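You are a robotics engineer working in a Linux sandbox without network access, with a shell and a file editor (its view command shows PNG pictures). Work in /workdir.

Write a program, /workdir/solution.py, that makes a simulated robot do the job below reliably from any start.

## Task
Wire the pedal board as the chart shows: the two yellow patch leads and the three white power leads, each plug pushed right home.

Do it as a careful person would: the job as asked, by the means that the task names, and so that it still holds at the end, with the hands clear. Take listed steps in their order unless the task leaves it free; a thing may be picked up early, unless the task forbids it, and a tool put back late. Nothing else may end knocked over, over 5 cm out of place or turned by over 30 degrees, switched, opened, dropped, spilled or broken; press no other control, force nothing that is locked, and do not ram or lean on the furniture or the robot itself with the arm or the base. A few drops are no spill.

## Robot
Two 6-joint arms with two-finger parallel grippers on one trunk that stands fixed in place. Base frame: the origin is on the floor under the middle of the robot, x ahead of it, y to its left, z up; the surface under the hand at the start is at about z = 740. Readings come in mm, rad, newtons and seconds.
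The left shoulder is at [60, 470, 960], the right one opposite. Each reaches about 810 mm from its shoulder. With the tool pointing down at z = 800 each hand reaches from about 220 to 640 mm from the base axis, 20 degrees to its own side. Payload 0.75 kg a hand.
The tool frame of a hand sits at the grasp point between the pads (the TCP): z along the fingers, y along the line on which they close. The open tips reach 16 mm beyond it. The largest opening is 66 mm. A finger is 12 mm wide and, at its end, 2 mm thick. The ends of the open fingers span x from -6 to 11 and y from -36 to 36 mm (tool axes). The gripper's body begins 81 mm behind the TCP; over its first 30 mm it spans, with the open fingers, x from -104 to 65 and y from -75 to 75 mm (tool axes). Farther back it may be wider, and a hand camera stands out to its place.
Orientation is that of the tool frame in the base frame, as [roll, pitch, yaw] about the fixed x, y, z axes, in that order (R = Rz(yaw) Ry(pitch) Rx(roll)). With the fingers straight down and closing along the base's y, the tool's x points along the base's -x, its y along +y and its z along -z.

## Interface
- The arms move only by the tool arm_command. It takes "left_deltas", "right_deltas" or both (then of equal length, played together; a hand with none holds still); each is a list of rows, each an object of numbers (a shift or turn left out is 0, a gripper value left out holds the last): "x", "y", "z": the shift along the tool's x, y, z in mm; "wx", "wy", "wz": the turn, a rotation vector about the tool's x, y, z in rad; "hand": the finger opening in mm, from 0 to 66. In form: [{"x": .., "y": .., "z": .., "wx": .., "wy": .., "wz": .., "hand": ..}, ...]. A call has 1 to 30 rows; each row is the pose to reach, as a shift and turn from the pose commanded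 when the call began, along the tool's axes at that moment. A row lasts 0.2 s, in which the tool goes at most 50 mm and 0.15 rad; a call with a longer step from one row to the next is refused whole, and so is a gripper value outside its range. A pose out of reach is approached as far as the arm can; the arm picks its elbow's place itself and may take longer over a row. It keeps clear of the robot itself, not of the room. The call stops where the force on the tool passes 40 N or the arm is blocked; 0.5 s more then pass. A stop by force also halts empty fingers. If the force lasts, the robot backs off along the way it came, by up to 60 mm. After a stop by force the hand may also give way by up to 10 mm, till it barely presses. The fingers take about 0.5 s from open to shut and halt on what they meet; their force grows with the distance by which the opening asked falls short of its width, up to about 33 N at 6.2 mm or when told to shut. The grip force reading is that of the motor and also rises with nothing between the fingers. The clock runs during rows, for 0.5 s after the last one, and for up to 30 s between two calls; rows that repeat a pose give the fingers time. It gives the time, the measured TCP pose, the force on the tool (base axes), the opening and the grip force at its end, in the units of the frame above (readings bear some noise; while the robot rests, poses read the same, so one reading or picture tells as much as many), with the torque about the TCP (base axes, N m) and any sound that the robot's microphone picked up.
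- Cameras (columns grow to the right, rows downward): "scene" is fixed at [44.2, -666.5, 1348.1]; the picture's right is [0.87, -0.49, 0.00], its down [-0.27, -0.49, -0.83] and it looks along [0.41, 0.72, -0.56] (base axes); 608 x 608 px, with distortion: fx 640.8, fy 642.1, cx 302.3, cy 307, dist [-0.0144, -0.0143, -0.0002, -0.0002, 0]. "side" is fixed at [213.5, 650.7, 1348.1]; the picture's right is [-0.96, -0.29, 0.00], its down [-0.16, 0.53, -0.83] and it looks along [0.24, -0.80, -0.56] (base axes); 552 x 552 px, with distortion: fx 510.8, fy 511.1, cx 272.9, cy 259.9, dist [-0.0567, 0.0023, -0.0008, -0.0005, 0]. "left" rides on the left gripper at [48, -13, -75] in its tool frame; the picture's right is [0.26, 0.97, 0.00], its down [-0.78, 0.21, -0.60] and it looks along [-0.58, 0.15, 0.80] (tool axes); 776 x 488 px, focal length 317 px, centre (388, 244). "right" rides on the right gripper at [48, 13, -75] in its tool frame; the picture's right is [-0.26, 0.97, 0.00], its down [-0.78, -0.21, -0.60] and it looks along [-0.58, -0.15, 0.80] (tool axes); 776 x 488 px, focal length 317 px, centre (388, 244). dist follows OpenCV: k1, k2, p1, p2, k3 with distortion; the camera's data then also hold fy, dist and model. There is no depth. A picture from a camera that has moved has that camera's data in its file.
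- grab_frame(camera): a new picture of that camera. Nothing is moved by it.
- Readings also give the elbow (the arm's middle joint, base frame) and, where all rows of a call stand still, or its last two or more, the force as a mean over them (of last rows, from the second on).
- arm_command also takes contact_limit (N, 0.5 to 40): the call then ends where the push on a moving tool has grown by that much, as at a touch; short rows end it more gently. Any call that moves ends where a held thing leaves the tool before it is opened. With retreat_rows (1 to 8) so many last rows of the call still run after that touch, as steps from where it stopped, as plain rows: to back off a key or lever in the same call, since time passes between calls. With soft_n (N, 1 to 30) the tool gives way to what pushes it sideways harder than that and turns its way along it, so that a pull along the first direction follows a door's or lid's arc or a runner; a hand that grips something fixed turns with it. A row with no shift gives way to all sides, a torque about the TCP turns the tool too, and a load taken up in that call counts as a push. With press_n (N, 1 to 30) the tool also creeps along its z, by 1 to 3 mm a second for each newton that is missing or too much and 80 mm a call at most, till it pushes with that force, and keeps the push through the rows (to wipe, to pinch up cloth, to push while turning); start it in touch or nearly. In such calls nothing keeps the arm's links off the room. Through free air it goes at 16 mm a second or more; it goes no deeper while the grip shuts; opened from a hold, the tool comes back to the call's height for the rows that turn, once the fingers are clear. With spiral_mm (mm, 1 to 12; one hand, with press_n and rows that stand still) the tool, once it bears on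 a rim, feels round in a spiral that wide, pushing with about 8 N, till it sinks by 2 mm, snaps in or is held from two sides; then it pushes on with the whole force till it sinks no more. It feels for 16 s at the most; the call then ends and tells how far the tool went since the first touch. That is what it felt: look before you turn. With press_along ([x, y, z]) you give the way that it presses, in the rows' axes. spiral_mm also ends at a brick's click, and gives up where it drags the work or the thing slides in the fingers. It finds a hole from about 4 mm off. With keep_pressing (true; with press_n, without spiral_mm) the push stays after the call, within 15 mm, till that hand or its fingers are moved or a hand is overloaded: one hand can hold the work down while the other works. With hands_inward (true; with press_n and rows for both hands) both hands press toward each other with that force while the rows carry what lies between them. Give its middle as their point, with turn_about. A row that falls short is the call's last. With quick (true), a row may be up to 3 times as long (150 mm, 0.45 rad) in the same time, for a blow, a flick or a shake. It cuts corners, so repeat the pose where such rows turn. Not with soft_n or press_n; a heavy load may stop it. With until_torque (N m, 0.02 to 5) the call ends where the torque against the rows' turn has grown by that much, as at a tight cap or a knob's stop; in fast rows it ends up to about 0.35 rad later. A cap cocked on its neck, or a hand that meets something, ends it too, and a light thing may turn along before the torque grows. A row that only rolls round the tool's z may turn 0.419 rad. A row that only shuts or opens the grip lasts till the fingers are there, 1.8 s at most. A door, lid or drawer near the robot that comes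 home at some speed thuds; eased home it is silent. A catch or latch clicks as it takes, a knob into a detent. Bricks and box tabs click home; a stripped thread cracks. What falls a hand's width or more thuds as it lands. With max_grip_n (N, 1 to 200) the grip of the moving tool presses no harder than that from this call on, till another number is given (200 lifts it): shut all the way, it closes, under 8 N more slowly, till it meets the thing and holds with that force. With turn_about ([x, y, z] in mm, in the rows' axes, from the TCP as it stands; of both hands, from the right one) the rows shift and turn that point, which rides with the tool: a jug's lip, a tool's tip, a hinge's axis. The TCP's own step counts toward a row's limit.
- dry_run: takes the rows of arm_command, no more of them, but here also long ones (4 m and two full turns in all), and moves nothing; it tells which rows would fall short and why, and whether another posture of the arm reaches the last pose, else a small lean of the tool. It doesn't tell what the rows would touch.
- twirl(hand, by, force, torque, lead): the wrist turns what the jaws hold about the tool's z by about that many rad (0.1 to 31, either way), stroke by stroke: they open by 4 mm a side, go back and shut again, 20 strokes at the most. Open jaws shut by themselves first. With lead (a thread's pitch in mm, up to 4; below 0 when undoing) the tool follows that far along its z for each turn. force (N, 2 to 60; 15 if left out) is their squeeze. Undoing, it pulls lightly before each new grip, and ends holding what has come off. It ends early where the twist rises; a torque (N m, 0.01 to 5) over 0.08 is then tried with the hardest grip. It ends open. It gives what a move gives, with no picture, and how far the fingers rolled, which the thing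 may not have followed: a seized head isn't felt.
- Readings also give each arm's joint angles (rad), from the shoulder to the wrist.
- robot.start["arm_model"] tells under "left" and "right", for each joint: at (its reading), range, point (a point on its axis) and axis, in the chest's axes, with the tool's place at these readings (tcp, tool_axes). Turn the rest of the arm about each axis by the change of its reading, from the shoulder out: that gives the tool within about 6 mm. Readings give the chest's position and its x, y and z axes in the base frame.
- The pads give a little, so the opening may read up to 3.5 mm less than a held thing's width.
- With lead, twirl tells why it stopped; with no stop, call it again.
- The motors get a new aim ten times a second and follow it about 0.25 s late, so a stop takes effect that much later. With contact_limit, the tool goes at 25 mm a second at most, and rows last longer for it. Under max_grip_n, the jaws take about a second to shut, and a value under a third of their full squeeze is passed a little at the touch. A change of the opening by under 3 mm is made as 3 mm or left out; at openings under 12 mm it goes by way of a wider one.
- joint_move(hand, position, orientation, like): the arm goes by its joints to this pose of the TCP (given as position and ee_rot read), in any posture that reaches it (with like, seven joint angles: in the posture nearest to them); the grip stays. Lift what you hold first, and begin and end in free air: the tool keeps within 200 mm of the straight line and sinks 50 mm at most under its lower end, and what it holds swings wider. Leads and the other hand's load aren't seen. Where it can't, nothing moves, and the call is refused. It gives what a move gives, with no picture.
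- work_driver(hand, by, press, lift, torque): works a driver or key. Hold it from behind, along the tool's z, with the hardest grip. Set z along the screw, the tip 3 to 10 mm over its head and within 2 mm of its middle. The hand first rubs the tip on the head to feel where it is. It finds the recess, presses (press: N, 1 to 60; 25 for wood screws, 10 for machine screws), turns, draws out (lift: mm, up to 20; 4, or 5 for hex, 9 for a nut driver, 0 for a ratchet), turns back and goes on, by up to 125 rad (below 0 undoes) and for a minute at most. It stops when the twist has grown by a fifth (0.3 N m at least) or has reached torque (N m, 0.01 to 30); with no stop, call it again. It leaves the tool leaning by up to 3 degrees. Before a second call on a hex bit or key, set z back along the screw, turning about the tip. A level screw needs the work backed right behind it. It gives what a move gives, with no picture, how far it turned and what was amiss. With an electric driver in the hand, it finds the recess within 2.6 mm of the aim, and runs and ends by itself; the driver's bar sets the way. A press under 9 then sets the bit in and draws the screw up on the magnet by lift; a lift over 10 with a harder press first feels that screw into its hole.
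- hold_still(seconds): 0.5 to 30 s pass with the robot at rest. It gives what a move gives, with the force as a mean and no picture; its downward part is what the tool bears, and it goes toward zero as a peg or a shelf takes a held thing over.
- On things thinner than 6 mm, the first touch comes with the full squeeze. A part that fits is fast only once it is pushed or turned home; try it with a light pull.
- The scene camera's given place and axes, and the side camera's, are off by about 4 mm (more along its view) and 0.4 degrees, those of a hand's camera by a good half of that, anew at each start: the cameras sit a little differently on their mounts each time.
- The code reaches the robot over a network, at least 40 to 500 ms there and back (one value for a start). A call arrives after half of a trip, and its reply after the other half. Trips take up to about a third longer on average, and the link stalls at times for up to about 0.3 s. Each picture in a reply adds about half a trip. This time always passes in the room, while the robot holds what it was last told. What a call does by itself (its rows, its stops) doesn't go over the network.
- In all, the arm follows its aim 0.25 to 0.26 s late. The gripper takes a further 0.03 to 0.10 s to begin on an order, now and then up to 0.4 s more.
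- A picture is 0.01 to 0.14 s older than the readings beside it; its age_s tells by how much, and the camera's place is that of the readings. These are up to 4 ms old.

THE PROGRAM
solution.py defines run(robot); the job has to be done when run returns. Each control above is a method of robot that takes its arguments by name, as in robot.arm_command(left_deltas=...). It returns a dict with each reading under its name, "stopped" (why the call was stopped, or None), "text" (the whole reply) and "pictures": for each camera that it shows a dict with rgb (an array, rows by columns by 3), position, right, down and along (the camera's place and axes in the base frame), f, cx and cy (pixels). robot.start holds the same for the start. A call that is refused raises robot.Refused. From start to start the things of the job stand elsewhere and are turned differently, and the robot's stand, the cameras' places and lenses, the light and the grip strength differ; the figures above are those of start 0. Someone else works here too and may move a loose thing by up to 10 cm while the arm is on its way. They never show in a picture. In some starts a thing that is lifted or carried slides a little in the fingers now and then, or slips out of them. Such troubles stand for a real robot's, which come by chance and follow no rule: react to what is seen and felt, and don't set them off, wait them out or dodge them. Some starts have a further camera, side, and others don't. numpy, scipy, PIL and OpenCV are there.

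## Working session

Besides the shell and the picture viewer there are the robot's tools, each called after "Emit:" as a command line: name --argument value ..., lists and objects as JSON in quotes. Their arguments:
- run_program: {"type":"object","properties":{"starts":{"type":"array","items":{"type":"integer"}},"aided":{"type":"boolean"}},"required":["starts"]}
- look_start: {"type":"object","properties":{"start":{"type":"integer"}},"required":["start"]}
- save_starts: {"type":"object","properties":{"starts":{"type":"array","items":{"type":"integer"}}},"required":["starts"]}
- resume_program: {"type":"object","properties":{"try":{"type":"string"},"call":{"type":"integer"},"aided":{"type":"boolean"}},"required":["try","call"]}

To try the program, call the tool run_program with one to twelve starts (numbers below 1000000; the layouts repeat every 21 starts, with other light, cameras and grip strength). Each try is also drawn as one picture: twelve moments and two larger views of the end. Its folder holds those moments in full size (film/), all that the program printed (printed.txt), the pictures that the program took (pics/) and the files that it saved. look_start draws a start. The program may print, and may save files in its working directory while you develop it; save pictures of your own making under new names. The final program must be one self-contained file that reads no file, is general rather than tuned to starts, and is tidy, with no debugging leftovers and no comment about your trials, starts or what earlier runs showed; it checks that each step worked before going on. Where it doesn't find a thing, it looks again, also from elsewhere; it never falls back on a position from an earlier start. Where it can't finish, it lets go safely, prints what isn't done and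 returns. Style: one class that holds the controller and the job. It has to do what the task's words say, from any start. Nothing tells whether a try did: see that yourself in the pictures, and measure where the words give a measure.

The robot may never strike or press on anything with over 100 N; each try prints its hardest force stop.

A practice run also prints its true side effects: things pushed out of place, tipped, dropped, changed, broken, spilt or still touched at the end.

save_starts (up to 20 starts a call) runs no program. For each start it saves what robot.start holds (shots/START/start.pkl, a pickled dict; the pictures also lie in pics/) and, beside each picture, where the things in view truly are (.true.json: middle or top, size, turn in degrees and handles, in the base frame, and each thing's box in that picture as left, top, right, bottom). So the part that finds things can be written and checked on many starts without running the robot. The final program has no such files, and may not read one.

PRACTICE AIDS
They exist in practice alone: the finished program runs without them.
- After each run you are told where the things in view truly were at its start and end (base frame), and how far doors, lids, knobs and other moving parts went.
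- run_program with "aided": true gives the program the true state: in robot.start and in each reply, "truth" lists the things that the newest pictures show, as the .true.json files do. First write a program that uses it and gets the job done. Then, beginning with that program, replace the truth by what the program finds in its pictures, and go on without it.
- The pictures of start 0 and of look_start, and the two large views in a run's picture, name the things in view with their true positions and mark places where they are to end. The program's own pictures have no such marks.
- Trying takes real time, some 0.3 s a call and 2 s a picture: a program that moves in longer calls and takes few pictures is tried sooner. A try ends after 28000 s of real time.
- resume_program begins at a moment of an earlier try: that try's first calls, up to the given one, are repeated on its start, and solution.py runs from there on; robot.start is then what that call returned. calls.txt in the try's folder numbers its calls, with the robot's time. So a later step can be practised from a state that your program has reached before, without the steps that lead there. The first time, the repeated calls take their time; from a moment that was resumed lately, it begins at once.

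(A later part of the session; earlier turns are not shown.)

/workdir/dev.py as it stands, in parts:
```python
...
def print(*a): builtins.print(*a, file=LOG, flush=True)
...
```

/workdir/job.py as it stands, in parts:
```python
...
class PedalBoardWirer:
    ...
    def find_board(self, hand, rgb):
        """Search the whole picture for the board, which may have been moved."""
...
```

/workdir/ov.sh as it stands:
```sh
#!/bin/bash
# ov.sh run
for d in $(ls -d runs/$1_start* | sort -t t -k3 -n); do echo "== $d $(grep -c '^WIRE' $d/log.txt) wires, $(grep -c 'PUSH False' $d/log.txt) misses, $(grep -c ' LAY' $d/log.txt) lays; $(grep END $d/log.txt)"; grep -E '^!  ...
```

Emit:
run_program --starts '[100,101,102,103,104,105,106,107]' --aided true

```text
start 100: the program ran to its end; ended at 688 s after 386 calls; force stops 0; side effects: none; picture: runs/028_start100/film.png
truly, at the start (base frame, mm): yellow patch lead middle [310.0, 237.0, 743.0]; yellow patch plug middle [423.0, 244.0, 747.0], turned 82.0 degrees; yellow patch plug middle [416.0, 197.0, 747.0], turned 82.0 degrees; yellow patch lead middle [326.0, 61.0, 743.0]; yellow patch plug middle [438.0, 62.0, 747.0], turned 80.0 degrees; yellow patch plug middle [430.0, 15.0, 747.0], turned 76.0 degrees; white power lead middle [365.0, 414.0, 742.0]; white power plug middle [478.0, 414.0, 745.0], turned 78.0 degrees; white power plug middle [468.0, 367.0, 745.0], turned 78.0 degrees; white power lead middle [367.0, 126.0, 742.0]; white power plug middle [478.0, 146.0, 745.0], turned 88.0 degrees; white power plug middle [476.0, 98.0, 745.0], turned 88.0 degrees; white power lead middle [308.0, -14.0, 742.0]; white power plug middle [418.0, -41.0, 745.0], turned 65.0 degrees; white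 power plug middle [397.0, -84.0, 745.0], turned 62.0 degrees; red-tipped pole piece middle [380.0, 505.0, 754.0], turned -90.0 degrees
truly, at the end (base frame, mm): yellow patch lead middle [435.0, 232.0, 766.0]; yellow patch plug middle [539.0, 318.0, 786.0], turned 87.0 degrees; yellow patch plug middle [529.0, 138.0, 786.0], turned 86.0 degrees; yellow patch lead middle [415.0, 40.0, 765.0]; yellow patch plug middle [524.0, 58.0, 786.0], turned 87.0 degrees; yellow patch plug middle [522.0, 8.0, 786.0], turned 87.0 degrees; white power lead middle [421.0, 316.0, 765.0]; white power plug middle [531.0, 358.0, 786.0], turned 87.0 degrees; white power plug middle [525.0, 268.0, 786.0], turned 87.0 degrees; white power lead middle [412.0, 149.0, 764.0]; white power plug middle [521.0, 188.0, 786.0], turned 87.0 degrees; white power plug middle [516.0, 99.0, 786.0], turned 87.0 degrees; white power lead middle [429.0, 104.0, 773.0]; white power plug middle [523.0, 228.0, 786.0], turned 88.0 degrees; white power plug middle [509.0, -31.0, 786.0], turned 87.0 degrees; brown flat box inner wall middle [363.0, -480.0, 741.0], turned to -0.0 degrees (shut 90.0, open 0.0)
truly, parts that move: brown flat box left front ear turns from 90 (shut) to 0 (open) degrees: -0 at the start, -0 to -0 on the way, -0 at the end; brown flat box inner wall turns from 90 (shut) to 0 (open) degrees: -0 at the start, -0 to -0 on the way, -0 at the end

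start 101: the program ran to its end; ended at 820 s after 493 calls; force stops 0; side effects: none; picture: runs/028_start101/film.png
truly, at the start (base frame, mm): yellow patch lead middle [286.0, 134.0, 743.0]; yellow patch plug middle [398.0, 121.0, 747.0], turned 71.0 degrees; yellow patch plug middle [383.0, 76.0, 747.0], turned 71.0 degrees; yellow patch lead middle [283.0, -79.0, 746.0]; yellow patch plug middle [392.0, -124.0, 747.0], turned 57.0 degrees; yellow patch plug middle [354.0, -162.0, 747.0], turned 57.0 degrees; white power lead middle [338.0, 262.0, 742.0]; white power plug middle [451.0, 266.0, 745.0], turned 80.0 degrees; white power plug middle [442.0, 219.0, 745.0], turned 80.0 degrees; white power lead middle [352.0, -83.0, 743.0]; white power plug middle [454.0, -46.0, 745.0], turned 92.0 degrees; white power plug middle [469.0, -94.0, 745.0], turned 96.0 degrees; white power lead middle [365.0, -150.0, 743.0]; white power plug middle [476.0, -171.0, 745.0], turned 67.0 degrees; white power plug middle [457.0, -215.0, 745.0], turned 67.0 degrees; pedal board middle [582.0, -14.0, 782.0], turned -93.0 degrees
truly, at the end (base frame, mm): yellow patch lead middle [429.0, 54.0, 767.0]; yellow patch plug middle [532.0, 141.0, 786.0], turned 89.0 degrees; yellow patch plug middle [527.0, -38.0, 786.0], turned 88.0 degrees; yellow patch lead middle [437.0, -95.0, 774.0]; yellow patch plug middle [525.0, -118.0, 786.0], turned 89.0 degrees; yellow patch plug middle [524.0, -168.0, 786.0], turned 88.0 degrees; white power lead middle [414.0, 143.0, 764.0]; white power plug middle [522.0, 182.0, 786.0], turned 89.0 degrees; white power plug middle [520.0, 92.0, 786.0], turned 89.0 degrees; white power lead middle [419.0, -30.0, 763.0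]; white power plug middle [518.0, 12.0, 786.0], turned 89.0 degrees; white power plug middle [516.0, -78.0, 786.0], turned 88.0 degrees; white power lead middle [430.0, -78.0, 771.0]; white power plug middle [519.0, 51.0, 786.0], turned 92.0 degrees; white power plug middle [512.0, -208.0, 786.0], turned 88.0 degrees; blue-tipped pole piece middle [330.0, 415.0, 754.0], turned -90.0 degrees
truly, parts that move: brown flat box left front ear turns from 90 (shut) to 0 (open) degrees: -0 at the start, -0 to -0 on the way, -0 at the end

start 102: the program ran to its end; ended at 938 s after 500 calls; force stops 0; side effects: none; picture: runs/028_start102/film.png
truly, at the start (base frame, mm): yellow patch lead middle [345.0, 250.0, 743.0]; yellow patch plug middle [461.0, 251.0, 747.0], turned 66.0 degrees; yellow patch plug middle [441.0, 208.0, 747.0], turned 66.0 degrees; yellow patch lead middle [282.0, 87.0, 744.0]; yellow patch plug middle [392.0, 113.0, 747.0], turned 91.0 degrees; yellow patch plug middle [393.0, 66.0, 747.0], turned 91.0 degrees; white power lead middle [270.0, 289.0, 742.0]; white power plug middle [383.0, 281.0, 745.0], turned 74.0 degrees; white power plug middle [369.0, 235.0, 745.0], turned 74.0 degrees; white power lead middle [354.0, 112.0, 742.0]; white power plug middle [465.0, 134.0, 745.0], turned 89.0 degrees; white power plug middle [464.0, 86.0, 745.0], turned 89.0 degrees; white power lead middle [366.0, -19.0, 742.0]; white power plug middle [478.0, -36.0, 745.0], turned 69.0 degrees; white power plug middle [460.0, -81.0, 745.0], turned 69.0 degrees; pedal board middle [609.0, 153.0, 782.0], turned -82.0 degrees
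truly, at the end (base frame, mm): yellow patch lead middle [451.0, 182.0, 769.0]; yellow patch plug middle [533.0, 298.0, 786.0], turned 99.0 degrees; yellow patch plug middle [560.0, 120.0, 786.0], turned 98.0 degrees; yellow patch lead middle [469.0, 0.0, 765.0]; yellow patch plug middle [571.0, 41.0, 786.0], turned 98.0 degrees; yellow patch plug middle [579.0, -9.0, 786.0], turned 99.0 degrees; white power lead middle [418.0, 272.0, 765.0]; white power plug middle [517.0, 336.0, 786.0], turned 99.0 degrees; white power plug middle [530.0, 247.0, 786.0], turned 99.0 degrees; white power lead middle [444.0, 103.0, 763.0]; white power plug middle [542.0, 168.0, 786.0], turned 99.0 degrees; white power plug middle [555.0, 79.0, 786.0], turned 99.0 degrees; white power lead middle [469.0, 67.0, 773.0]; white power plug middle [536.0, 207.0, 786.0], turned 99.0 degrees; white power plug middle [575.0, -50.0, 786.0], turned 99.0 degrees; brown flat box inner wall middle [363.0, -480.0, 741.0], turned to -0.0 degrees (shut 90.0, open 0.0)
truly, parts that move: brown flat box inner wall turns from 90 (shut) to 0 (open) degrees: -0 at the start, -0 to -0 on the way, -0 at the end

start 103: the program ran to its end; ended at 778 s after 465 calls; force stops 0; side effects: none; picture: runs/028_start103/film.png
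truly, at the start (base frame, mm): yellow patch lead middle [309.0, 155.0, 743.0]; yellow patch plug middle [422.0, 146.0, 747.0], turned 73.0 degrees; yellow patch plug middle [408.0, 100.0, 747.0], turned 73.0 degrees; yellow patch lead middle [353.0, -100.0, 743.0]; yellow patch plug middle [455.0, -50.0, 747.0], turned 104.0 degrees; yellow patch plug middle [466.0, -96.0, 747.0], turned 104.0 degrees; white power lead middle [323.0, 251.0, 742.0]; white power plug middle [435.0, 270.0, 745.0], turned 87.0 degrees; white power plug middle [432.0, 222.0, 745.0], turned 87.0 degrees; white power lead middle [371.0, 50.0, 742.0]; white power plug middle [483.0, 62.0, 745.0], turned 84.0 degrees; white power plug middle [478.0, 14.0, 745.0], turned 84.0 degrees; white power lead middle [330.0, -188.0, 742.0]; white power plug middle [436.0, -147.0, 745.0], turned 99.0 degrees; white power plug middle [443.0, -195.0, 745.0], turned 99.0 degrees; red-tipped pole piece middle [380.0, 405.0, 754.0], turned -90.0 degrees
truly, at the end (base frame, mm): yellow patch lead middle [431.0, 130.0, 769.0]; yellow patch plug middle [533.0, 220.0, 786.0], turned 89.0 degrees; yellow patch plug middle [530.0, 40.0, 786.0], turned 89.0 degrees; yellow patch lead middle [420.0, -63.0, 765.0]; yellow patch plug middle [528.0, -40.0, 786.0], turned 89.0 degrees; yellow patch plug middle [528.0, -90.0, 786.0], turned 89.0 degrees; white power lead middle [416.0, 215.0, 763.0]; white power plug middle [524.0, 260.0, 786.0], turned 89.0 degrees; white power plug middle [522.0, 170.0, 786.0], turned 89.0 degrees; white power lead middle [419.0, 38.0, 763.0]; white power plug middle [521.0, 90.0, 786.0], turned 89.0 degrees; white power plug middle [519.0, 0.0, 786.0], turned 89.0 degrees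; white power lead middle [432.0, 2.0, 773.0]; white power plug middle [521.0, 130.0, 786.0], turned 89.0 degrees; white power plug middle [517.0, -130.0, 786.0], turned 89.0 degrees; red-tipped pole piece middle [380.0, 405.0, 754.0], turned -90.0 degrees
truly, parts that move: brown flat box left side turns from 90 (shut) to 0 (open) degrees: 0 at the start, 0 to 0 on the way, 0 at the end

start 104: the program ran to its end; ended at 646 s after 391 calls; force stops 0; side effects: none; picture: runs/028_start104/film.png
truly, at the start (base frame, mm): yellow patch lead middle [312.0, 9.0, 743.0]; yellow patch plug middle [399.0, 80.0, 747.0], turned 118.0 degrees; yellow patch plug middle [422.0, 38.0, 747.0], turned 118.0 degrees; yellow patch lead middle [264.0, -154.0, 743.0]; yellow patch plug middle [370.0, -115.0, 747.0], turned 98.0 degrees; yellow patch plug middle [377.0, -163.0, 747.0], turned 98.0 degrees; white power lead middle [287.0, 205.0, 742.0]; white power plug middle [400.0, 199.0, 745.0], turned 75.0 degrees; white power plug middle [388.0, 153.0, 745.0], turned 75.0 degrees; white power lead middle [279.0, -69.0, 742.0]; white power plug middle [381.0, -20.0, 745.0], turned 104.0 degrees; white power plug middle [392.0, -66.0, 745.0], turned 104.0 degrees; white power lead middle [332.0, -220.0, 742.0]; white power plug middle [444.0, -203.0, 745.0], turned 87.0 degrees; white power plug middle [441.0, -251.0, 745.0], turned 87.0 degrees; white rewound pickup middle [490.0, -413.0, 749.0], turned -6.0 degrees
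truly, at the end (base frame, mm): yellow patch lead middle [400.0, 25.0, 768.0]; yellow patch plug middle [498.0, 118.0, 786.0], turned 92.0 degrees; yellow patch plug middle [502.0, -62.0, 786.0], turned 91.0 degrees; yellow patch lead middle [396.0, -171.0, 768.0]; yellow patch plug middle [504.0, -142.0, 786.0], turned 91.0 degrees; yellow patch plug middle [505.0, -192.0, 786.0], turned 91.0 degrees; white power lead middle [380.0, 106.0, 764.0]; white power plug middle [486.0, 157.0, 786.0], turned 92.0 degrees; white power plug middle [489.0, 67.0, 786.0], turned 91.0 degrees; white power lead middle [385.0, -63.0, 762.0]; white power plug middle [490.0, -13.0, 786.0], turned 91.0 degrees; white power plug middle [493.0, -103.0, 786.0], turned 91.0 degrees; white power lead middle [406.0, -104.0, 771.0]; white power plug middle [490.0, 27.0, 786.0], turned 92.0 degrees; white power plug middle [496.0, -233.0, 786.0], turned 91.0 degrees; blue-tipped pole piece middle [330.0, 385.0, 754.0], turned -90.0 degrees
truly, parts that move: brown flat box left front ear turns from 90 (shut) to 0 (open) degrees: -0 at the start, -0 to -0 on the way, -0 at the end

start 105: the program ran to its end; ended at 753 s after 386 calls; force stops 0; side effects: none; picture: runs/028_start105/film.png
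truly, at the start (base frame, mm): yellow patch lead middle [341.0, 82.0, 743.0]; yellow patch plug middle [450.0, 112.0, 747.0], turned 93.0 degrees; yellow patch plug middle [453.0, 64.0, 747.0], turned 93.0 degrees; yellow patch lead middle [357.0, -93.0, 743.0]; yellow patch plug middle [469.0, -107.0, 747.0], turned 70.0 degrees; yellow patch plug middle [453.0, -152.0, 747.0], turned 70.0 degrees; white power lead middle [346.0, 177.0, 742.0]; white power plug middle [456.0, 205.0, 745.0], turned 92.0 degrees; white power plug middle [457.0, 157.0, 745.0], turned 92.0 degrees; white power lead middle [342.0, 14.0, 742.0]; white power plug middle [455.0, 22.0, 745.0], turned 82.0 degrees; white power plug middle [448.0, -25.0, 745.0], turned 82.0 degrees; white power lead middle [311.0, -277.0, 742.0]; white power plug middle [418.0, -241.0, 745.0], turned 96.0 degrees; white power plug middle [423.0, -289.0, 745.0], turned 96.0 degrees; pedal board middle [581.0, -33.0, 782.0], turned -90.0 degrees
truly, at the end (base frame, mm): yellow patch lead middle [423.0, 31.0, 768.0]; yellow patch plug middle [523.0, 122.0, 786.0], turned 90.0 degrees; yellow patch plug middle [522.0, -58.0, 786.0], turned 89.0 degrees; yellow patch lead middle [413.0, -163.0, 767.0]; yellow patch plug middle [522.0, -138.0, 786.0], turned 90.0 degrees; yellow patch plug middle [522.0, -188.0, 786.0], turned 90.0 degrees; white power lead middle [406.0, 114.0, 764.0]; white power plug middle [513.0, 162.0, 786.0], turned 90.0 degrees; white power plug middle [513.0, 72.0, 786.0], turned 90.0 degrees; white power lead middle [405.0, -56.0, 762.0]; white power plug middle [512.0, -8.0, 786.0], turned 90.0 degrees; white power plug middle [512.0, -98.0, 786.0], turned 90.0 degrees; white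 power lead middle [425.0, -97.0, 771.0]; white power plug middle [513.0, 32.0, 786.0], turned 90.0 degrees; white power plug middle [511.0, -228.0, 786.0], turned 89.0 degrees; blue-tipped pole piece middle [380.0, 415.0, 754.0], turned -90.0 degrees

start 106: the program ran to its end; ended at 672 s after 412 calls; force stops 0; side effects: none; picture: runs/028_start106/film.png
truly, at the start (base frame, mm): yellow patch lead middle [315.0, 103.0, 743.0]; yellow patch plug middle [426.0, 83.0, 747.0], turned 68.0 degrees; yellow patch plug middle [408.0, 39.0, 747.0], turned 68.0 degrees; yellow patch lead middle [301.0, -115.0, 743.0]; yellow patch plug middle [412.0, -98.0, 747.0], turned 87.0 degrees; yellow patch plug middle [410.0, -146.0, 747.0], turned 87.0 degrees; white power lead middle [271.0, 186.0, 742.0]; white power plug middle [384.0, 185.0, 745.0], turned 77.0 degrees; white power plug middle [373.0, 138.0, 745.0], turned 77.0 degrees; white power lead middle [315.0, -39.0, 742.0]; white power plug middle [425.0, -11.0, 745.0], turned 92.0 degrees; white power plug middle [426.0, -59.0, 745.0], turned 92.0 degrees; white power lead middle [313.0, -239.0, 742.0]; white power plug middle [426.0, -237.0, 745.0], turned 79.0 degrees; white power plug middle [416.0, -284.0, 745.0], turned 79.0 degrees; pedal board middle [559.0, -19.0, 782.0], turned -85.0 degrees
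truly, at the end (base frame, mm): yellow patch lead middle [395.0, 32.0, 768.0]; yellow patch plug middle [487.0, 130.0, 786.0], turned 95.0 degrees; yellow patch plug middle [503.0, -49.0, 786.0], turned 94.0 degrees; yellow patch lead middle [403.0, -165.0, 768.0]; yellow patch plug middle [509.0, -129.0, 786.0], turned 95.0 degrees; yellow patch plug middle [514.0, -179.0, 786.0], turned 95.0 degrees; white power lead middle [371.0, 112.0, 764.0]; white power plug middle [474.0, 169.0, 786.0], turned 95.0 degrees; white power plug middle [481.0, 80.0, 786.0], turned 95.0 degrees; white power lead middle [386.0, -57.0, 761.0]; white power plug middle [488.0, 0.0, 786.0], turned 95.0 degrees; white power plug middle [496.0, -90.0, 786.0], turned 95.0 degrees; white power lead middle [410.0, -96.0, 770.0]; white power plug middle [485.0, 40.0, 786.0], turned 95.0 degrees; white power plug middle [507.0, -219.0, 786.0], turned 95.0 degrees; blue-tipped pole piece middle [330.0, 415.0, 754.0], turned -90.0 degrees
truly, parts that move: brown flat box left front ear turns from 90 (shut) to 0 (open) degrees: -0 at the start, -0 to -0 on the way, -0 at the end

start 107: the program ran to its end; ended at 707 s after 438 calls; force stops 0; side effects: none; picture: runs/028_start107/film.png
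truly, at the start (base frame, mm): yellow patch lead middle [308.0, 115.0, 743.0]; yellow patch plug middle [420.0, 131.0, 747.0], turned 86.0 degrees; yellow patch plug middle [417.0, 83.0, 747.0], turned 86.0 degrees; yellow patch lead middle [255.0, -135.0, 743.0]; yellow patch plug middle [366.0, -111.0, 747.0], turned 90.0 degrees; yellow patch plug middle [366.0, -159.0, 747.0], turned 90.0 degrees; white power lead middle [330.0, 210.0, 742.0]; white power plug middle [439.0, 241.0, 745.0], turned 94.0 degrees; white power plug middle [442.0, 193.0, 745.0], turned 94.0 degrees; white power lead middle [315.0, -15.0, 742.0]; white power plug middle [426.0, 7.0, 745.0], turned 89.0 degrees; white power plug middle [425.0, -41.0, 745.0], turned 89.0 degrees; white power lead middle [295.0, -275.0, 742.0]; white power plug middle [406.0, -254.0, 745.0], turned 88.0 degrees; white power plug middle [404.0, -302.0, 745.0], turned 88.0 degrees; red-tipped pole piece middle [330.0, 355.0, 754.0], turned -90.0 degrees
truly, at the end (base frame, mm): yellow patch lead middle [408.0, 62.0, 769.0]; yellow patch plug middle [502.0, 158.0, 786.0], turned 94.0 degrees; yellow patch plug middle [514.0, -21.0, 786.0], turned 93.0 degrees; yellow patch lead middle [414.0, -133.0, 765.0]; yellow patch plug middle [520.0, -101.0, 786.0], turned 94.0 degrees; yellow patch plug middle [523.0, -151.0, 786.0], turned 94.0 degrees; white power lead middle [386.0, 142.0, 764.0]; white power plug middle [490.0, 198.0, 786.0], turned 94.0 degrees; white power plug middle [495.0, 108.0, 786.0], turned 94.0 degrees; white power lead middle [397.0, -27.0, 763.0]; white power plug middle [501.0, 28.0, 786.0], turned 94.0 degrees; white power plug middle [507.0, -62.0, 786.0], turned 94.0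 degrees; white power lead middle [419.0, -68.0, 773.0]; white power plug middle [498.0, 67.0, 786.0], turned 97.0 degrees; white power plug middle [515.0, -191.0, 786.0], turned 93.0 degrees; blue-tipped pole piece middle [330.0, 385.0, 754.0], turned -90.0 degrees
truly, parts that move: brown flat box left front ear turns from 90 (shut) to 0 (open) degrees: -0 at the start, -0 to -0 on the way, -0 at the end
```

```bash
cd /workdir; ./ov.sh 028 24 2>&1 | grep -v '^Setback' | cut -c1-150
```

```text
== runs/028_start100 13 wires, 0 misses, 1 lays; END real 943 calls 386
! FAULT lead 17 [23.8 -69.7]
! SETBACK 19 ['wire', 'pick', 'pick', 'pinch', 'pinch']
! FAULT lead 45 [-84.9 -14.8]
! SETBACK 47 ['wire', 'pick', 'pick', 'pinch', 'pinch']
! FAULT slide 231 -5.0
! FAULT slide 262 -7.0
INSPECT 385 y155:0.1 y-25:0.0 y-105:-0.0 y-155:0.1 w25:-0.2 w-65:0.2 w65:-0.1 w-195:-0.1 w195:-0.2 w105:0.1
== runs/028_start101 18 wires, 0 misses, 0 lays; END real 1210 calls 493
! FAULT lead 16 [-49.2 -62.5]
! SETBACK 18 ['wire', 'pick', 'pick', 'pinch', 'pinch']
! FAULT drop mid 165 [-95.3 205.5 29.1]
! SETBACK 169 ['wire', 'wire', 'wire', 'see_hold', 'check_grip']
! FAULT drop mid 184 [-59.2 132.9 41.6]
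! SETBACK 188 ['wire', 'wire', 'wire', 'see_hold', 'check_grip']
! FAULT drop near 237 [-31.9 105.0 10.7]
! SETBACK 245 ['insert', 'make_fast', 'make_fast', 'see_hold', 'check_grip']
! SLIDE 288 DELAY IN site 0 by [-25 45]
! SLIDE 302 DELAY IN site -19 by [-34 30]
! SLIDE 318 DELAY 12 V site 10 by [-20 -15]
! SETBACK 325 ['wire', 'wire', 'wire', 'slide_out', 'slide_out']
! SLIDE 331 DELAY 12 V site 10 by [-20 -16]
! SETBACK 338 ['wire', 'wire', 'wire', 'slide_out', 'slide_out']
 FAST 410 True
RESEAT 414 DELAY IN 2.8841427223806524
INSPECT 492 y-105:0.1 y-155:-0.0 y155:0.1 y-25:0.2 w195:-0.1 w105:-0.3 w25:-0.0 w-65:0.2 w65:0.1 w-195:-0.2
== runs/028_start102 19 wires, 0 misses, 4 lays; END real 1198 calls 500
! FAULT lead 31 [25.5 53.6]
! SETBACK 33 ['wire', 'pick', 'pick', 'pinch', 'pinch']
! FAULT slide 113 5.0
! FAULT drop mid 201 [-97.6 -49.2 24.9]
! SETBACK 205 ['wire', 'wire', 'wire', 'see_hold', 'check_grip']
! FAULT drop mid 220 [-86.8 -53.4 13.5]
! SETBACK 224 ['wire', 'wire', 'wire', 'see_hold', 'check_grip']
! SLIDE 317 FUZZ 9 V site 10 by [20 -15]
! SLIDE 368 FUZZ 9 V site -10 by [-4 35]
INSPECT 499 y155:0.5 y-25:0.1 y-105:0.1 y-155:0.2 w195:0.3 w105:-0.1 w65:-0.2 w-195:-0.0 w25:0.3 w-65:0.3
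== runs/028_start103 16 wires, 0 misses, 4 lays; END real 1071 calls 465
! FAULT board 21 [-17.60 21.37 0.00 -0.06]
! FAULT slide 40 8.0
! FAULT slide 59 5.0
! SLIDE 186 CHORUS IN site 10 by [19 -16]
! FAULT drop near 260 [-30.9 105.3 12.0]
! SETBACK 268 ['insert', 'make_fast', 'make_fast', 'see_hold', 'check_grip']
 FAST 363 True
RESEAT 367 FUZZ OUT 3.5851363574538677
INSPECT 464 y155:0.1 y-25:0.1 y-105:0.6 y-155:-0.1 w25:-0.1 w-65:0.1 w195:-0.1 w105:-0.1 w65:-0.2 w-195:-0.2
== runs/028_start104 14 wires, 0 misses, 2 lays; END real 910 calls 391
! FAULT lead 16 [-90.1 -29.8]
! SETBACK 18 ['wire', 'pick', 'pick', 'pinch', 'pinch']
! FAULT drop mid 49 [-95.4 -195.3 39.1]
! FAULT drop mid 68 [-115.0 -143.8 18.9]
! SETBACK 72 ['wire', 'wire', 'wire', 'see_hold', 'check_grip']
! FAULT slide 148 -7.0
INSPECT 390 y155:0.0 y-25:-0.2 y-105:-0.2 y-155:0.0 w65:-0.1 w-195:-0.3 w195:0.0 w105:-0.2 w25:0.2 w-65:-0.0
== runs/028_start105 13 wires, 0 misses, 1 lays; END real 959 calls 386
! FAULT board 16 [-14.87 27.17 0.00 0.08]
! FAULT drop mid 63 [-79.2 -93.6 9.4]
! SETBACK 67 ['wire', 'wire', 'wire', 'see_hold', 'check_grip']
! FAULT slide 197 8.0
! SETBACK 207 ['advance', 'wire', 'wire', 'wire', 'see_hold']
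! FAULT drop mid 284 [-80.4 216.9 44.6]
! TEXT 285 heard: thud
! SETBACK 288 ['wire', 'wire', 'wire', 'see_hold', 'check_grip']
INSPECT 385 y155:-0.1 y-25:0.1 y-105:-0.1 y-155:0.0 w65:-0.1 w-195:-0.2 w195:-0.1 w105:-0.1 w25:0.2 w-65:0.2
== runs/028_start106 13 wires, 0 misses, 0 lays; END real 950 calls 412
! FAULT board 16 [-52.22 -26.17 0.00 0.05]
 FAST 39 True
RESEAT 51 DELAY IN None
! SETBACK 53 ['reseat', 'pick', 'pick', 'pinch', 'pinch']
! FAULT drop near 170 [-31.0 25.2 12.5]
! SETBACK 177 ['insert', 'make_fast', 'make_fast', 'see_hold', 'check_grip']
! FAULT drop mid 313 [-80.1 206.3 32.5]
! SETBACK 317 ['wire', 'wire', 'wire', 'see_hold', 'check_grip']
INSPECT 411 y155:0.2 y-25:0.3 y-105:-0.3 y-155:0.2 w25:0.2 w-65:0.3 w65:0.0 w-195:-0.1 w195:-0.0 w105:-0.1
== runs/028_start107 15 wires, 0 misses, 3 lays; END real 969 calls 438
! FAULT lead 16 [-80.2 -18.9]
! SETBACK 18 ['wire', 'pick', 'pick', 'pinch', 'pinch']
! SLIDE 41 CHORUS OUT site 10 by [2 25]
! SETBACK 114 ['wire', 'insert', 'make_fast', 'make_fast', 'see_hold']
! FAULT slide 164 8.0
! SETBACK 176 ['wire', 'wire', 'wire', 'insert', 'see_hold']
! FAULT slide 245 -5.0
INSPECT 437 y155:-0.3 y-25:-0.0 y-105:-0.1 y-155:0.1 w25:0.1 w-65:-0.1 w195:-0.2 w105:-0.0 w65:0.5 w-195:-0.2
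```

```bash
cd /workdir && grep -A44 'FAULT board' runs/028_start106/log.txt | cut -c1-170; echo ======; grep -B26 -A8 'SETBACK 114' runs/028_start107/log.txt | cut -c1-170
```

```text
! FAULT board 16 [-52.22 -26.17 0.00 0.05]
    look 18 right m=0 tcp [-64.8 -87.1 26.6] corr [0.0 0.0 0.0] [0 0 0] board [-73.3 -91.8 1.9] 133.5
     fit yellow [-51.7 -89.7 -39.5] [349.3 0.9] 1.0
    look 20 right m=0 tcp [-66.7 -86.6 -8.5] corr [0.0 0.0 0.0] [0 0 0] board [-73.3 -91.8 1.9] 133.5
     fit yellow [-52.2 -89.2 -39.9] [349.3 0.4] 1.0
   picked -0.6 pitch 0 tilt 30 23 [-67.2 -86.4 -28.6]  F [-0.2 -1.0 3.5] w 12.6 33.0
  find_board 26 right False [-73.3 -91.8 1.9] 133.5
    look 26 right m=0 tcp [-59.0 -154.5 40.4] corr [0.0 0.0 0.0] [0 0 0] board [-73.3 -91.8 1.9] 133.5
     fit yellow [15.7 -0.0 -10.8] [-0.0 0.5] 0.73
    look 28 right m=0 tcp [-55.8 -152.5 9.9] corr [0.0 0.0 0.0] [0 0 0] board [-73.3 -91.8 1.9] 133.5
     fit yellow [16.0 -0.0 -10.8] [0.0 1.1] 0.75
      at   31 [0.8 -0.5 0.1] [-0.3 0.1] F [-2.2 -1.7 1.4] w 12.6 33.6
      F  4 32 [4.8 -4.8 0.1] [-0.3 0.0] F [-1.2 -0.7 0.2] w 12.6 32.9
      F  7 33 [13.4 -13.5 2.7] [-1.1 0.4] F [-2.0 -0.8 0.7] w 12.6 32.9
      F 10 34 [27.1 -15.2 5.3] [-1.0 0.9] F [-3.4 -1.5 0.6] w 12.6 32.9
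      F 10 35 [37.6 -26.3 8.4] [-1.3 0.7] F [-2.5 -2.2 0.5] w 12.6 33.0
      F  0 36 [37.6 -16.0 4.6] [-0.1 -0.0] F [-3.7 -1.5 0.7] w 12.6 32.7
 PUSH True snap False n 5 max 10 roll -10 q [0.70 0.52 1.85 -0.76 0.59 1.12] 36 [37.6 -16.0 4.6] [-0.1 -0.0] F [-3.7 -1.5 0.7] w 12.6 32.7
    look 37 right m=0 tcp [-8.2 -169.0 15.5] corr [0.0 0.0 0.0] [0 0 0] board [-73.3 -91.8 1.9] 133.5
     fit yellow [15.7 -0.0 -10.7] [0.0 0.9] 0.75
      at   37 [37.3 -16.0 4.6] [-0.1 -0.3] F [-3.7 -1.5 0.7] w 12.6 32.7
      F 13 38 [45.0 -24.1 6.7] [-1.6 0.5] F [-11.0 -0.1 2.1] w 12.6 33.1
      F  0 39 [44.8 -18.0 3.7] [-0.3 -0.2] F [-4.6 -2.0 0.7] w 12.6 32.8
 PUSH True snap False n 2 max 13 roll -10 q [0.69 0.53 1.83 -0.75 0.59 1.10] 39 [44.8 -18.0 3.7] [-0.3 -0.2] F [-4.6 -2.0 0.7] w 12.6 32.8
 FAST 39 True
  find_board 43 right True [-21.9 -65.9 2.0] 89.7
    look 43 right m=0 tcp [-152.1 -76.0 138.4] corr [-51.1 -25.9 -0.3] [-2 -0 44] board [-21.9 -65.9 2.0] 89.7
     seen y[-86 69 333]1.00/150 w[-66 -29 -3]1.00/150 y[-96 -64 46]1.00/146 y[-34 -173 18]1.00/143 w[-95 -255 343]1.00/137 w[-38 -401 349]0.84/119 | gaps
    look 45 right m=15 tcp [-109.8 -135.4 139.9] corr [0.2 0.5 0.4] [1 0 -0] board [-22.6 -66.6 2.1] 87.1
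     seen | gaps
    look 47 right m=13 tcp [-150.8 -175.6 141.5] corr [-0.0 -0.3 -0.2] [-0 -0 -1] board [-22.6 -66.6 2.1] 86.1
     seen | gaps
    look 49 right m=20 tcp [-151.0 -93.4 139.7] corr [-0.3 0.0 0.1] [-0 0 0] board [-22.5 -66.7 2.1] 85.8
     seen | gaps
    look 51 right m=11 tcp [-79.6 -206.7 140.5] corr [0.5 0.7 0.3] [1 -0 -0] board [-23.1 -67.3 2.2] 83.2
     seen | gaps
INSPECT 51 y155:None y-25:None y-105:None y-155:None w25:None w-65:None w65:None w-195:None w195:None w105:None
RESEAT 51 DELAY IN None
 PICK 51 right tilt 30 at [0 -155 0]
    look 53 right m=13 tcp [-13.5 -156.7 64.9] corr [1.0 -0.9 0.7] [-2 -1 -2] board [-23.2 -67.2 3.2] 84.6
     fit yellow [0.2 -154.9 0.7] [0.9 -0.0] 0.3
   picked 53.9 pitch 0 tilt 30 53 [-13.5 -156.7 64.9]  F [1.1 0.6 1.6] w 21.6 0.1
! SETBACK 53 ['reseat', 'pick', 'pick', 'pinch', 'pinch']
Setback: the plug is not where it was
    look 55 right m=13 tcp [-113.2 -159.5 140.4] corr [-0.4 0.3 -0.2] [1 2 1] board [-23.1 -67.1 3.4] 84.8
======
  forecast 0.60 now 0.06
WIRE 89 DELAY IN -155.0 real 237
    look 91 right m=10 tcp [-156.8 -207.4 139.5] corr [-0.1 0.2 0.0] [0 0 0] board [-3.8 -34.7 5.1] 75.5
     fit yellow [-109.3 -215.7 -39.1] [307.4 -0.1] 1.0
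  clutter 91 0
 PICK 91 right tilt 40 at [-109 -216 307]
    look 93 right m=0 tcp [-119.6 -200.3 26.9] corr [0.0 0.0 0.0] [0 0 0] board [-3.8 -34.7 5.1] 75.5
     fit yellow [-109.3 -215.0 -40.2] [307.4 0.6] 0.95
    look 95 right m=0 tcp [-119.7 -199.4 -6.9] corr [0.0 0.0 0.0] [0 0 0] board [-3.8 -34.7 5.1] 75.5
     fit yellow [-109.3 -215.3 -40.5] [307.3 0.5] 1.0
   picked -1.0 pitch 0 tilt 40 98 [-120.6 -200.3 -29.4]  F [-3.4 -1.4 3.9] w 12.6 33.2
    look 101 right m=6 tcp [-65.1 -154.8 38.2] corr [-0.3 0.0 0.0] [-1 1 2] board [-3.8 -34.8 5.0] 75.5
     fit yellow [18.4 0.0 -11.1] [-0.3 0.1] 0.75
    look 103 right m=5 tcp [-57.3 -154.2 11.7] corr [0.0 0.0 0.1] [1 0 -0] board [-3.9 -34.9 5.0] 75.4
     fit yellow [18.3 0.0 -11.1] [-0.4 -0.1] 0.75
      at   106 [-0.4 -0.7 -0.2] [-0.1 -0.1] F [-2.1 -2.8 1.1] w 12.6 32.9
      F  4 107 [1.8 -1.4 0.7] [-0.2 0.2] F [-3.4 -0.9 0.8] w 12.6 33.1
      F  7 108 [2.4 -0.7 0.1] [0.2 0.1] F [-6.8 -2.9 -1.1] w 12.6 32.8
      F 10 109 [3.9 0.3 -0.1] [0.6 0.2] F [-6.1 1.8 -2.7] w 12.6 33.4
      F 13 110 [10.3 -1.0 4.1] [0.1 0.7] F [-9.9 0.3 1.0] w 12.6 33.2
      F 13 111 [11.1 -0.6 2.1] [-0.1 0.2] F [-25.0 -7.6 7.5] w 12.6 32.7
      F 16 112 [12.5 -0.3 1.2] [-0.1 -0.0] F [-25.3 -6.9 7.7] w 12.6 32.0
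      F  0 113 [12.3 -1.3 1.5] [-0.2 0.0] F [-9.4 -5.8 8.5] w 12.6 32.5
 PUSH True snap False n 7 max 16 roll 0 q [0.76 0.63 1.72 -1.09 0.54 1.66] 113 [12.3 -1.3 1.5] [-0.2 0.0] F [-9.4 -5.8 8.5] w 12.6 32.5
    look 114 right m=3 tcp [-35.9 -156.4 12.9] corr [0.2 -0.1 0.4] [0 -1 -0] board [-4.0 -34.7 5.0] 75.7
     fit yellow [17.6 0.1 -16.8] [0.1 2.9] 0.68
! SETBACK 114 ['wire', 'insert', 'make_fast', 'make_fast', 'see_hold']
Setback: the plug sits badly in the fingers
 LAY 115 [-109.3 -215.3 -39.0 5.4 0.0]
    look 122 left m=19 tcp [-134.4 6.1 137.8] corr [0.8 -0.3 -0.4] [1 -0 1] board [-4.3 -33.9 4.8] 75.8
     seen y[-81 134 353]1.00/175 y[-88 86 352]1.00/174 w[-52 244 4]0.95/180 w[-79 -39 354]0.95/164 w[-74 9 355]0.93/161 w[-88 195 5]0.95/152 w[-21 456 89]0.68/151 w[-21 4
    look 125 right m=10 tcp [-154.0 -212.6 138.9] corr [-0.2 0.2 -0.2] [0 1 0] board [-4.3 -33.9 4.8] 75.8
     seen y[-112 -219 304]1.00/188 w[-112 -251 354]0.93/170 w[-117 -299 354]1.00/156 w[-75 8 -4]0.91/158 w[-79 -39 356]0.91/151 w[-79 -404 104]0.66/110 | gaps y-105:-0.5
  loose y[-81 134 353]>155 y[-88 86 352]>-25 y[-112 -219 304]>-155 w[-74 9 355]>25 w[-79 -39 354]>-65 w[-52 244 4]>195 w[-88 195 5]>105 w[-112 -251 354]>65 w[-117 -299 35
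  forecast 0.61 now 0.07
```

```bash
cd /workdir && grep -B42 -A16 'FAST 410' runs/028_start101/log.txt | cut -c1-130 | grep -v '^    look\|   fit'; echo =====;  grep -B36 -A16 'FAST 363' runs/028_start103/log.txt | cut -c1-130| grep -v '^    look\|   fit'
```

```text
 PUSH True snap True n 7 max 13 roll 20 q [0.98 1.07 0.86 -0.69 0.67 1.57] 367 [9.3 -0.7 0.5] [0.0 0.1] F [-4.7 -6.8 2.2] w 9.4 32
     seen w[-15 98 352]0.95/184 w[-79 376 277]0.61/122 | gaps y-105:-0.1 y155:0.1 y-25:0.0 w195:-0.0 w25:-0.6 w-65:-0.0 w65:0.1
     seen y[-102 -174 288]1.00/175 w[-94 -219 295]0.98/154 | gaps y-105:-0.1 y155:0.1 y-25:0.0 w195:-0.0 w25:-0.6 w-65:-0.0 w65:0.
  loose y[-102 -174 288]>-155 w[-15 98 352]>105 w[-94 -219 295]>-195
  forecast 2.28 now 1.08
WIRE 375 DELAY IN -155.0 real 936
  clutter 377 49
 PICK 377 right tilt 40 at [-101 -174 288]
   picked 2.4 pitch 0 tilt 40 386 [-108.3 -156.4 -26.0]  F [-7.0 -7.5 12.9] w 12.5 32.7
      at   394 [-0.6 0.6 -1.2] [0.0 -0.0] F [-1.7 -2.8 1.3] w 12.2 33.1
      F  4 395 [3.3 -1.1 0.3] [-0.5 0.1] F [-4.7 -0.2 1.1] w 12.2 32.5
      F  7 396 [6.5 -0.8 0.9] [0.1 0.2] F [-4.7 0.1 -1.0] w 12.2 32.5
      F 10 397 [10.7 -1.0 2.5] [0.1 0.3] F [-13.2 -2.3 2.2] w 12.5 32.9
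      F 10 398 [13.0 -0.6 0.9] [0.0 0.1] F [-12.9 -2.6 0.8] w 12.5 33.4
      F 10 399 [15.7 -0.5 0.4] [0.1 0.1] F [-10.7 -0.2 -0.4] w 12.5 32.6
      F 10 400 [18.8 -0.5 0.4] [0.1 0.2] F [-13.2 -2.0 1.6] w 12.5 32.6
      F 10 401 [19.4 -0.5 0.0] [0.0 0.0] F [-13.7 -3.1 2.5] w 12.5 33.2
      F 13 402 [19.9 -0.5 -0.1] [-0.1 -0.1] F [-17.4 -3.5 1.9] w 12.5 33.4
      F 16 403 [20.5 -0.6 -0.4] [-0.2 -0.2] F [-18.3 -0.0 0.5] w 12.5 32.4
      F 19 404 [21.6 -0.7 -0.2] [-0.2 -0.1] F [-20.6 -2.1 1.3] w 12.5 32.8
      F 22 405 [27.4 -1.7 -0.1] [0.1 0.1] F [-17.2 2.4 -3.5] w 12.5 32.8
      F 22 406 [32.8 -3.0 0.0] [0.3 0.1] F [-15.2 5.0 -4.6] w 12.5 32.9
      F  0 407 [33.0 -2.4 -0.2] [-0.1 -0.0] F [-8.4 -5.5 4.1] w 12.5 33.0
 PUSH True snap False n 13 max 22 roll 0 q [0.78 0.64 1.70 -1.07 0.54 1.69] 407 [33.0 -2.4 -0.2] [-0.1 -0.0] F [-8.4 -5.5 4.1] w 1
      at   408 [31.9 -2.3 -0.4] [-0.1 -0.7] F [-8.4 -5.5 4.1] w 12.5 33.0
      F 13 409 [34.9 -2.3 -0.5] [0.1 -0.0] F [-12.8 -0.8 -0.9] w 12.5 33.2
      F  0 410 [35.1 -2.2 -0.4] [-0.2 -0.2] F [-6.2 -4.4 4.0] w 12.5 33.0
 PUSH True snap False n 2 max 13 roll 0 q [0.78 0.65 1.69 -1.09 0.54 1.70] 410 [35.1 -2.2 -0.4] [-0.2 -0.2] F [-6.2 -4.4 4.0] w 12
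 FAST 410 True
     seen w[-114 -193 283]0.98/164 | gaps y-105:-0.2 y-155:2.9 y155:0.1 y-25:0.0 w195:-0.0 w25:-0.6 w-65:-0.0 w65:0.1
RESEAT 414 DELAY IN 2.8841427223806524
 PICK 414 right tilt 40 at [-3 -155 0]
   picked -3.0 pitch -0 tilt 40 421 [-19.1 -154.4 7.6]  F [-6.0 -3.0 5.4] w 12.5 33.1
      at   422 [27.6 -0.7 -0.2] [-1.2 -0.1] F [-6.0 -3.0 5.4] w 12.5 33.1
      F 13 SNAP 423 [30.9 -0.7 0.1] [-0.5 0.1] F [-11.3 0.6 0.9] w 12.5 32.8
      F 13 SNAP 424 [31.1 -0.6 0.0] [-0.2 0.1] F [-18.8 -3.5 4.7] w 12.5 32.9
      F  0 SNAP 425 [31.0 -0.3 0.0] [-0.3 0.1] F [-6.7 -4.9 6.2] w 12.5 32.9
 PUSH True snap True n 3 max 13 roll 0 q [0.78 0.66 1.70 -1.15 0.52 1.75] 425 [31.0 -0.3 0.0] [-0.3 0.1] F [-6.7 -4.9 6.2] w 12.5 
=====
WIRE 329 FUZZ OUT 155.0 real 764
  clutter 331 0
 PICK 331 left tilt 30 at [-146 72 63]
   picked 0.4 pitch 0 tilt 30 338 [-153.5 58.4 -27.6]  F [-3.0 5.0 4.1] w 12.4 28.1
      at   346 [1.2 -1.2 1.2] [-0.2 -0.0] F [-2.2 2.2 0.1] w 12.4 28.4
      F  4 347 [2.3 0.2 1.2] [0.3 0.2] F [-3.6 -0.3 1.2] w 12.4 27.9
      F  7 348 [2.9 0.4 0.9] [-0.1 0.1] F [-6.2 0.7 0.1] w 12.4 27.9
      F 10 349 [4.7 0.6 0.4] [-0.4 0.2] F [-5.2 -2.6 -1.6] w 12.7 27.8
      F 13 350 [9.5 0.7 1.5] [-0.7 0.5] F [-6.0 -2.8 -3.9] w 12.7 27.9
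      F 13 351 [13.4 0.5 0.7] [-0.2 0.2] F [-11.8 0.7 -0.2] w 12.4 27.8
      F 13 352 [17.8 0.5 0.8] [-0.3 0.4] F [-10.4 -0.7 -0.9] w 12.4 28.0
      F 13 353 [18.4 0.3 0.7] [-0.2 0.1] F [-16.7 1.9 2.5] w 12.4 27.8
      F 16 354 [18.9 0.6 0.5] [-0.0 -0.0] F [-19.1 1.1 1.4] w 12.4 27.6
      F 19 355 [20.4 0.4 0.3] [-0.0 0.1] F [-18.2 -1.0 1.2] w 12.4 28.2
      F 22 356 [22.1 0.9 0.1] [-0.1 0.1] F [-19.9 -1.0 0.7] w 12.4 28.1
      F 25 357 [27.2 1.6 0.6] [-0.3 0.3] F [-16.3 -4.8 -4.8] w 12.4 27.9
      F 25 358 [32.1 2.6 0.7] [-0.6 0.2] F [-18.3 -3.0 -3.1] w 12.7 28.3
      F 25 359 [37.1 3.4 0.7] [-0.8 0.3] F [-16.8 -2.9 -4.0] w 12.7 28.2
      F  0 360 [37.4 2.9 0.7] [-0.6 0.2] F [-4.5 2.5 2.2] w 12.7 28.0
 PUSH True snap False n 14 max 25 roll 0 q [0.63 0.59 1.73 -0.71 0.47 1.17] 360 [37.4 2.9 0.7] [-0.6 0.2] F [-4.5 2.5 2.2] w 12.7 
      at   361 [36.6 2.6 -0.4] [-1.1 -1.2] F [-4.5 2.5 2.2] w 12.7 28.0
      F 13 362 [38.7 2.9 -0.5] [-0.4 -0.3] F [-12.5 -1.5 -0.7] w 12.7 27.8
      F  0 363 [39.0 2.6 -0.3] [-0.3 0.2] F [-4.5 1.0 4.1] w 12.7 27.6
 PUSH True snap False n 2 max 13 roll 0 q [0.64 0.60 1.73 -0.78 0.46 1.25] 363 [39.0 2.6 -0.3] [-0.3 0.2] F [-4.5 1.0 4.1] w 12.7 
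 FAST 363 True
  find_board 367 left True [-2.2 22.8 2.5] -25.2
     seen | gaps y155:3.6 y-25:-0.2 y-105:0.1 y-155:0.0 w25:-0.3 w-65:-0.4 w195:-0.2 w105:-0.4
INSPECT 367 y155:3.6 y-25:-0.2 y-105:0.1 y-155:0.0 w25:-0.3 w-65:-0.4 w195:-0.2 w105:-0.4 w65:None w-195:None
RESEAT 367 FUZZ OUT 3.5851363574538677
 PICK 367 left tilt 30 at [-4 155 0]
   picked -2.7 pitch 0 tilt 30 374 [-17.2 154.5 8.3]  F [-0.7 -0.5 6.0] w 12.4 27.9
      at   375 [27.2 0.3 0.0] [0.9 0.2] F [-0.7 -0.5 6.0] w 12.4 27.9
      F 13 SNAP 376 [29.6 0.5 0.1] [-0.1 0.3] F [-11.6 -0.8 -0.4] w 12.4 28.0
      F 13 SNAP 377 [30.6 0.5 -0.1] [0.1 0.3] F [-16.8 1.5 3.5] w 12.4 27.9
```

```bash
cd /workdir && python3 - <<'E'
import re,glob,numpy as np
out=[]
for d in sorted(glob.glob('runs/02[3468]_start*')):
    t=open(d+'/log.txt').read()
    B=re.findall(r'look \d+ \w+ m=(\d+) .* board \[(.*?)\] (\S+)',t)
    B=[np.r_[list(map(float,b.split())),float(y)] for m,b,y in B if int(m)>8]
    nf=len(re.findall(r'find_board \d+ \w+ False',t))
    # looks before insertion
    L=re.findall(r'picked.*\n(?:.*find_board.*\n)?    look \d+ \w+ m=(\d+) tcp \[(\S+) \S+ (\S+)\]',t)
    ms=[int(m) for m,x,z in L if float(z)<60]
    out.append((d[5:],round(np.hypot(*(B[-1]-B[0])[:2]),1),round((B[-1]-B[0])[3]*.0573,1),nf,min(ms)))
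for o in out: print(o,end=' ')
E
```

```text
Traceback (most recent call last):
  File "<stdin>", line 11, in <module>
IndexError: list index out of range
```

```bash
cd /workdir && python3 - <<'E'
import re,glob,numpy as np
out=[]
for d in sorted(glob.glob('runs/02[3468]_start*')):
    t=open(d+'/log.txt').read()
    B=re.findall(r'look \d+ \w+ m=(\d+) .* board \[(.*?)\] (\S+)',t)
    B=[np.r_[list(map(float,b.split())),float(y)] for m,b,y in B if int(m)>8]
    if not B: print(d,'none'); continue
    nf=len(re.findall(r'find_board \d+ \w+ False',t))
    L=re.findall(r'picked.*\n(?:.*find_board.*\n)?    look \d+ \w+ m=(\d+) tcp \[(\S+) \S+ (\S+)\]',t)
    ms=[int(m) for m,x,z in L if float(z)<60]
    out.append(f"{d[5:]} {np.hypot(*(B[-1]-B[0])[:2]):.0f}mm {(B[-1]-B[0])[3]*.0573:.1f}deg nf{nf} m{min(ms)};")
print(*out)
E
```

```text
runs/024_start51 none
023_start11 1mm 0.1deg nf2 m3; 023_start13 2mm 0.2deg nf6 m0; 023_start17 3mm 0.3deg nf0 m4; 023_start24 8mm -1.0deg nf0 m3; 023_start25 5mm 1.0deg nf0 m3; 023_start26 7mm -0.9deg nf0 m3; 023_start27 7mm -1.4deg nf0 m4; 023_start30 1mm 0.3deg nf4 m3; 023_start31 2mm -0.2deg nf3 m2; 023_start37 4mm 0.1deg nf1 m2; 023_start39 2mm 0.4deg nf2 m3; 023_start40 21mm -0.5deg nf2 m3; 024_start43 7mm -1.0deg nf0 m3; 024_start48 6mm -1.5deg nf3 m1; 024_start49 2mm 0.7deg nf3 m4; 024_start52 4mm 0.8deg nf1 m2; 024_start53 22mm -2.9deg nf2 m3; 024_start55 5mm 1.7deg nf2 m2; 024_start58 5mm 0.5deg nf2 m2; 024_start59 7mm -0.1deg nf1 m4; 024_start60 4mm 1.0deg nf6 m0; 024_start61 5mm 0.1deg nf1 m2; 024_start62 7mm 2.8deg nf0 m4; 026_start51 1mm 0.6deg nf7 m2; 026_start53 1mm 0.3deg nf3 m2; 026_start55 2mm 0.8deg nf2 m4; 026_start67 3mm 0.3deg nf3 m2; 026_start74 2mm 0.3deg nf3 m2; 026_start76 1mm 0.2deg nf2 m4; 026_start80 6mm -0.1deg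 nf2 m4; 026_start81 4mm 1.8deg nf6 m0; 028_start100 1mm 0.6deg nf2 m2; 028_start101 5mm 0.7deg nf2 m3; 028_start102 6mm 2.2deg nf3 m1; 028_start103 6mm -1.6deg nf1 m3; 028_start104 8mm 2.6deg nf1 m2; 028_start105 4mm -0.4deg nf0 m0; 028_start106 7mm -1.4deg nf1 m0; 028_start107 8mm 0.4deg nf0 m4;
```

```bash
cd /workdir && ls runs/028_start100 | head -20; ls runs/028_start100/film; ls runs/028_start100/pics | head -5; ls shots | wc -l
```

```text
calls.txt
ck_124.pkl
ck_14.pkl
ck_153.pkl
ck_193.pkl
ck_229.pkl
ck_25.pkl
ck_260.pkl
ck_289.pkl
ck_316.pkl
ck_345.pkl
ck_377.pkl
ck_43.pkl
ck_53.pkl
ck_84.pkl
film
film.png
fit017.jpg
fit019.jpg
fit027.jpg
00_0s.png
01_34s.png
02_79s.png
03_105s.png
04_145s.png
05_179s.png
06_240s.png
07_302s.png
08_373s.png
09_462s.png
10_573s.png
11_688s.png
000_left.json
000_left.png
000_right.json
000_right.png
000_scene.json
46
```

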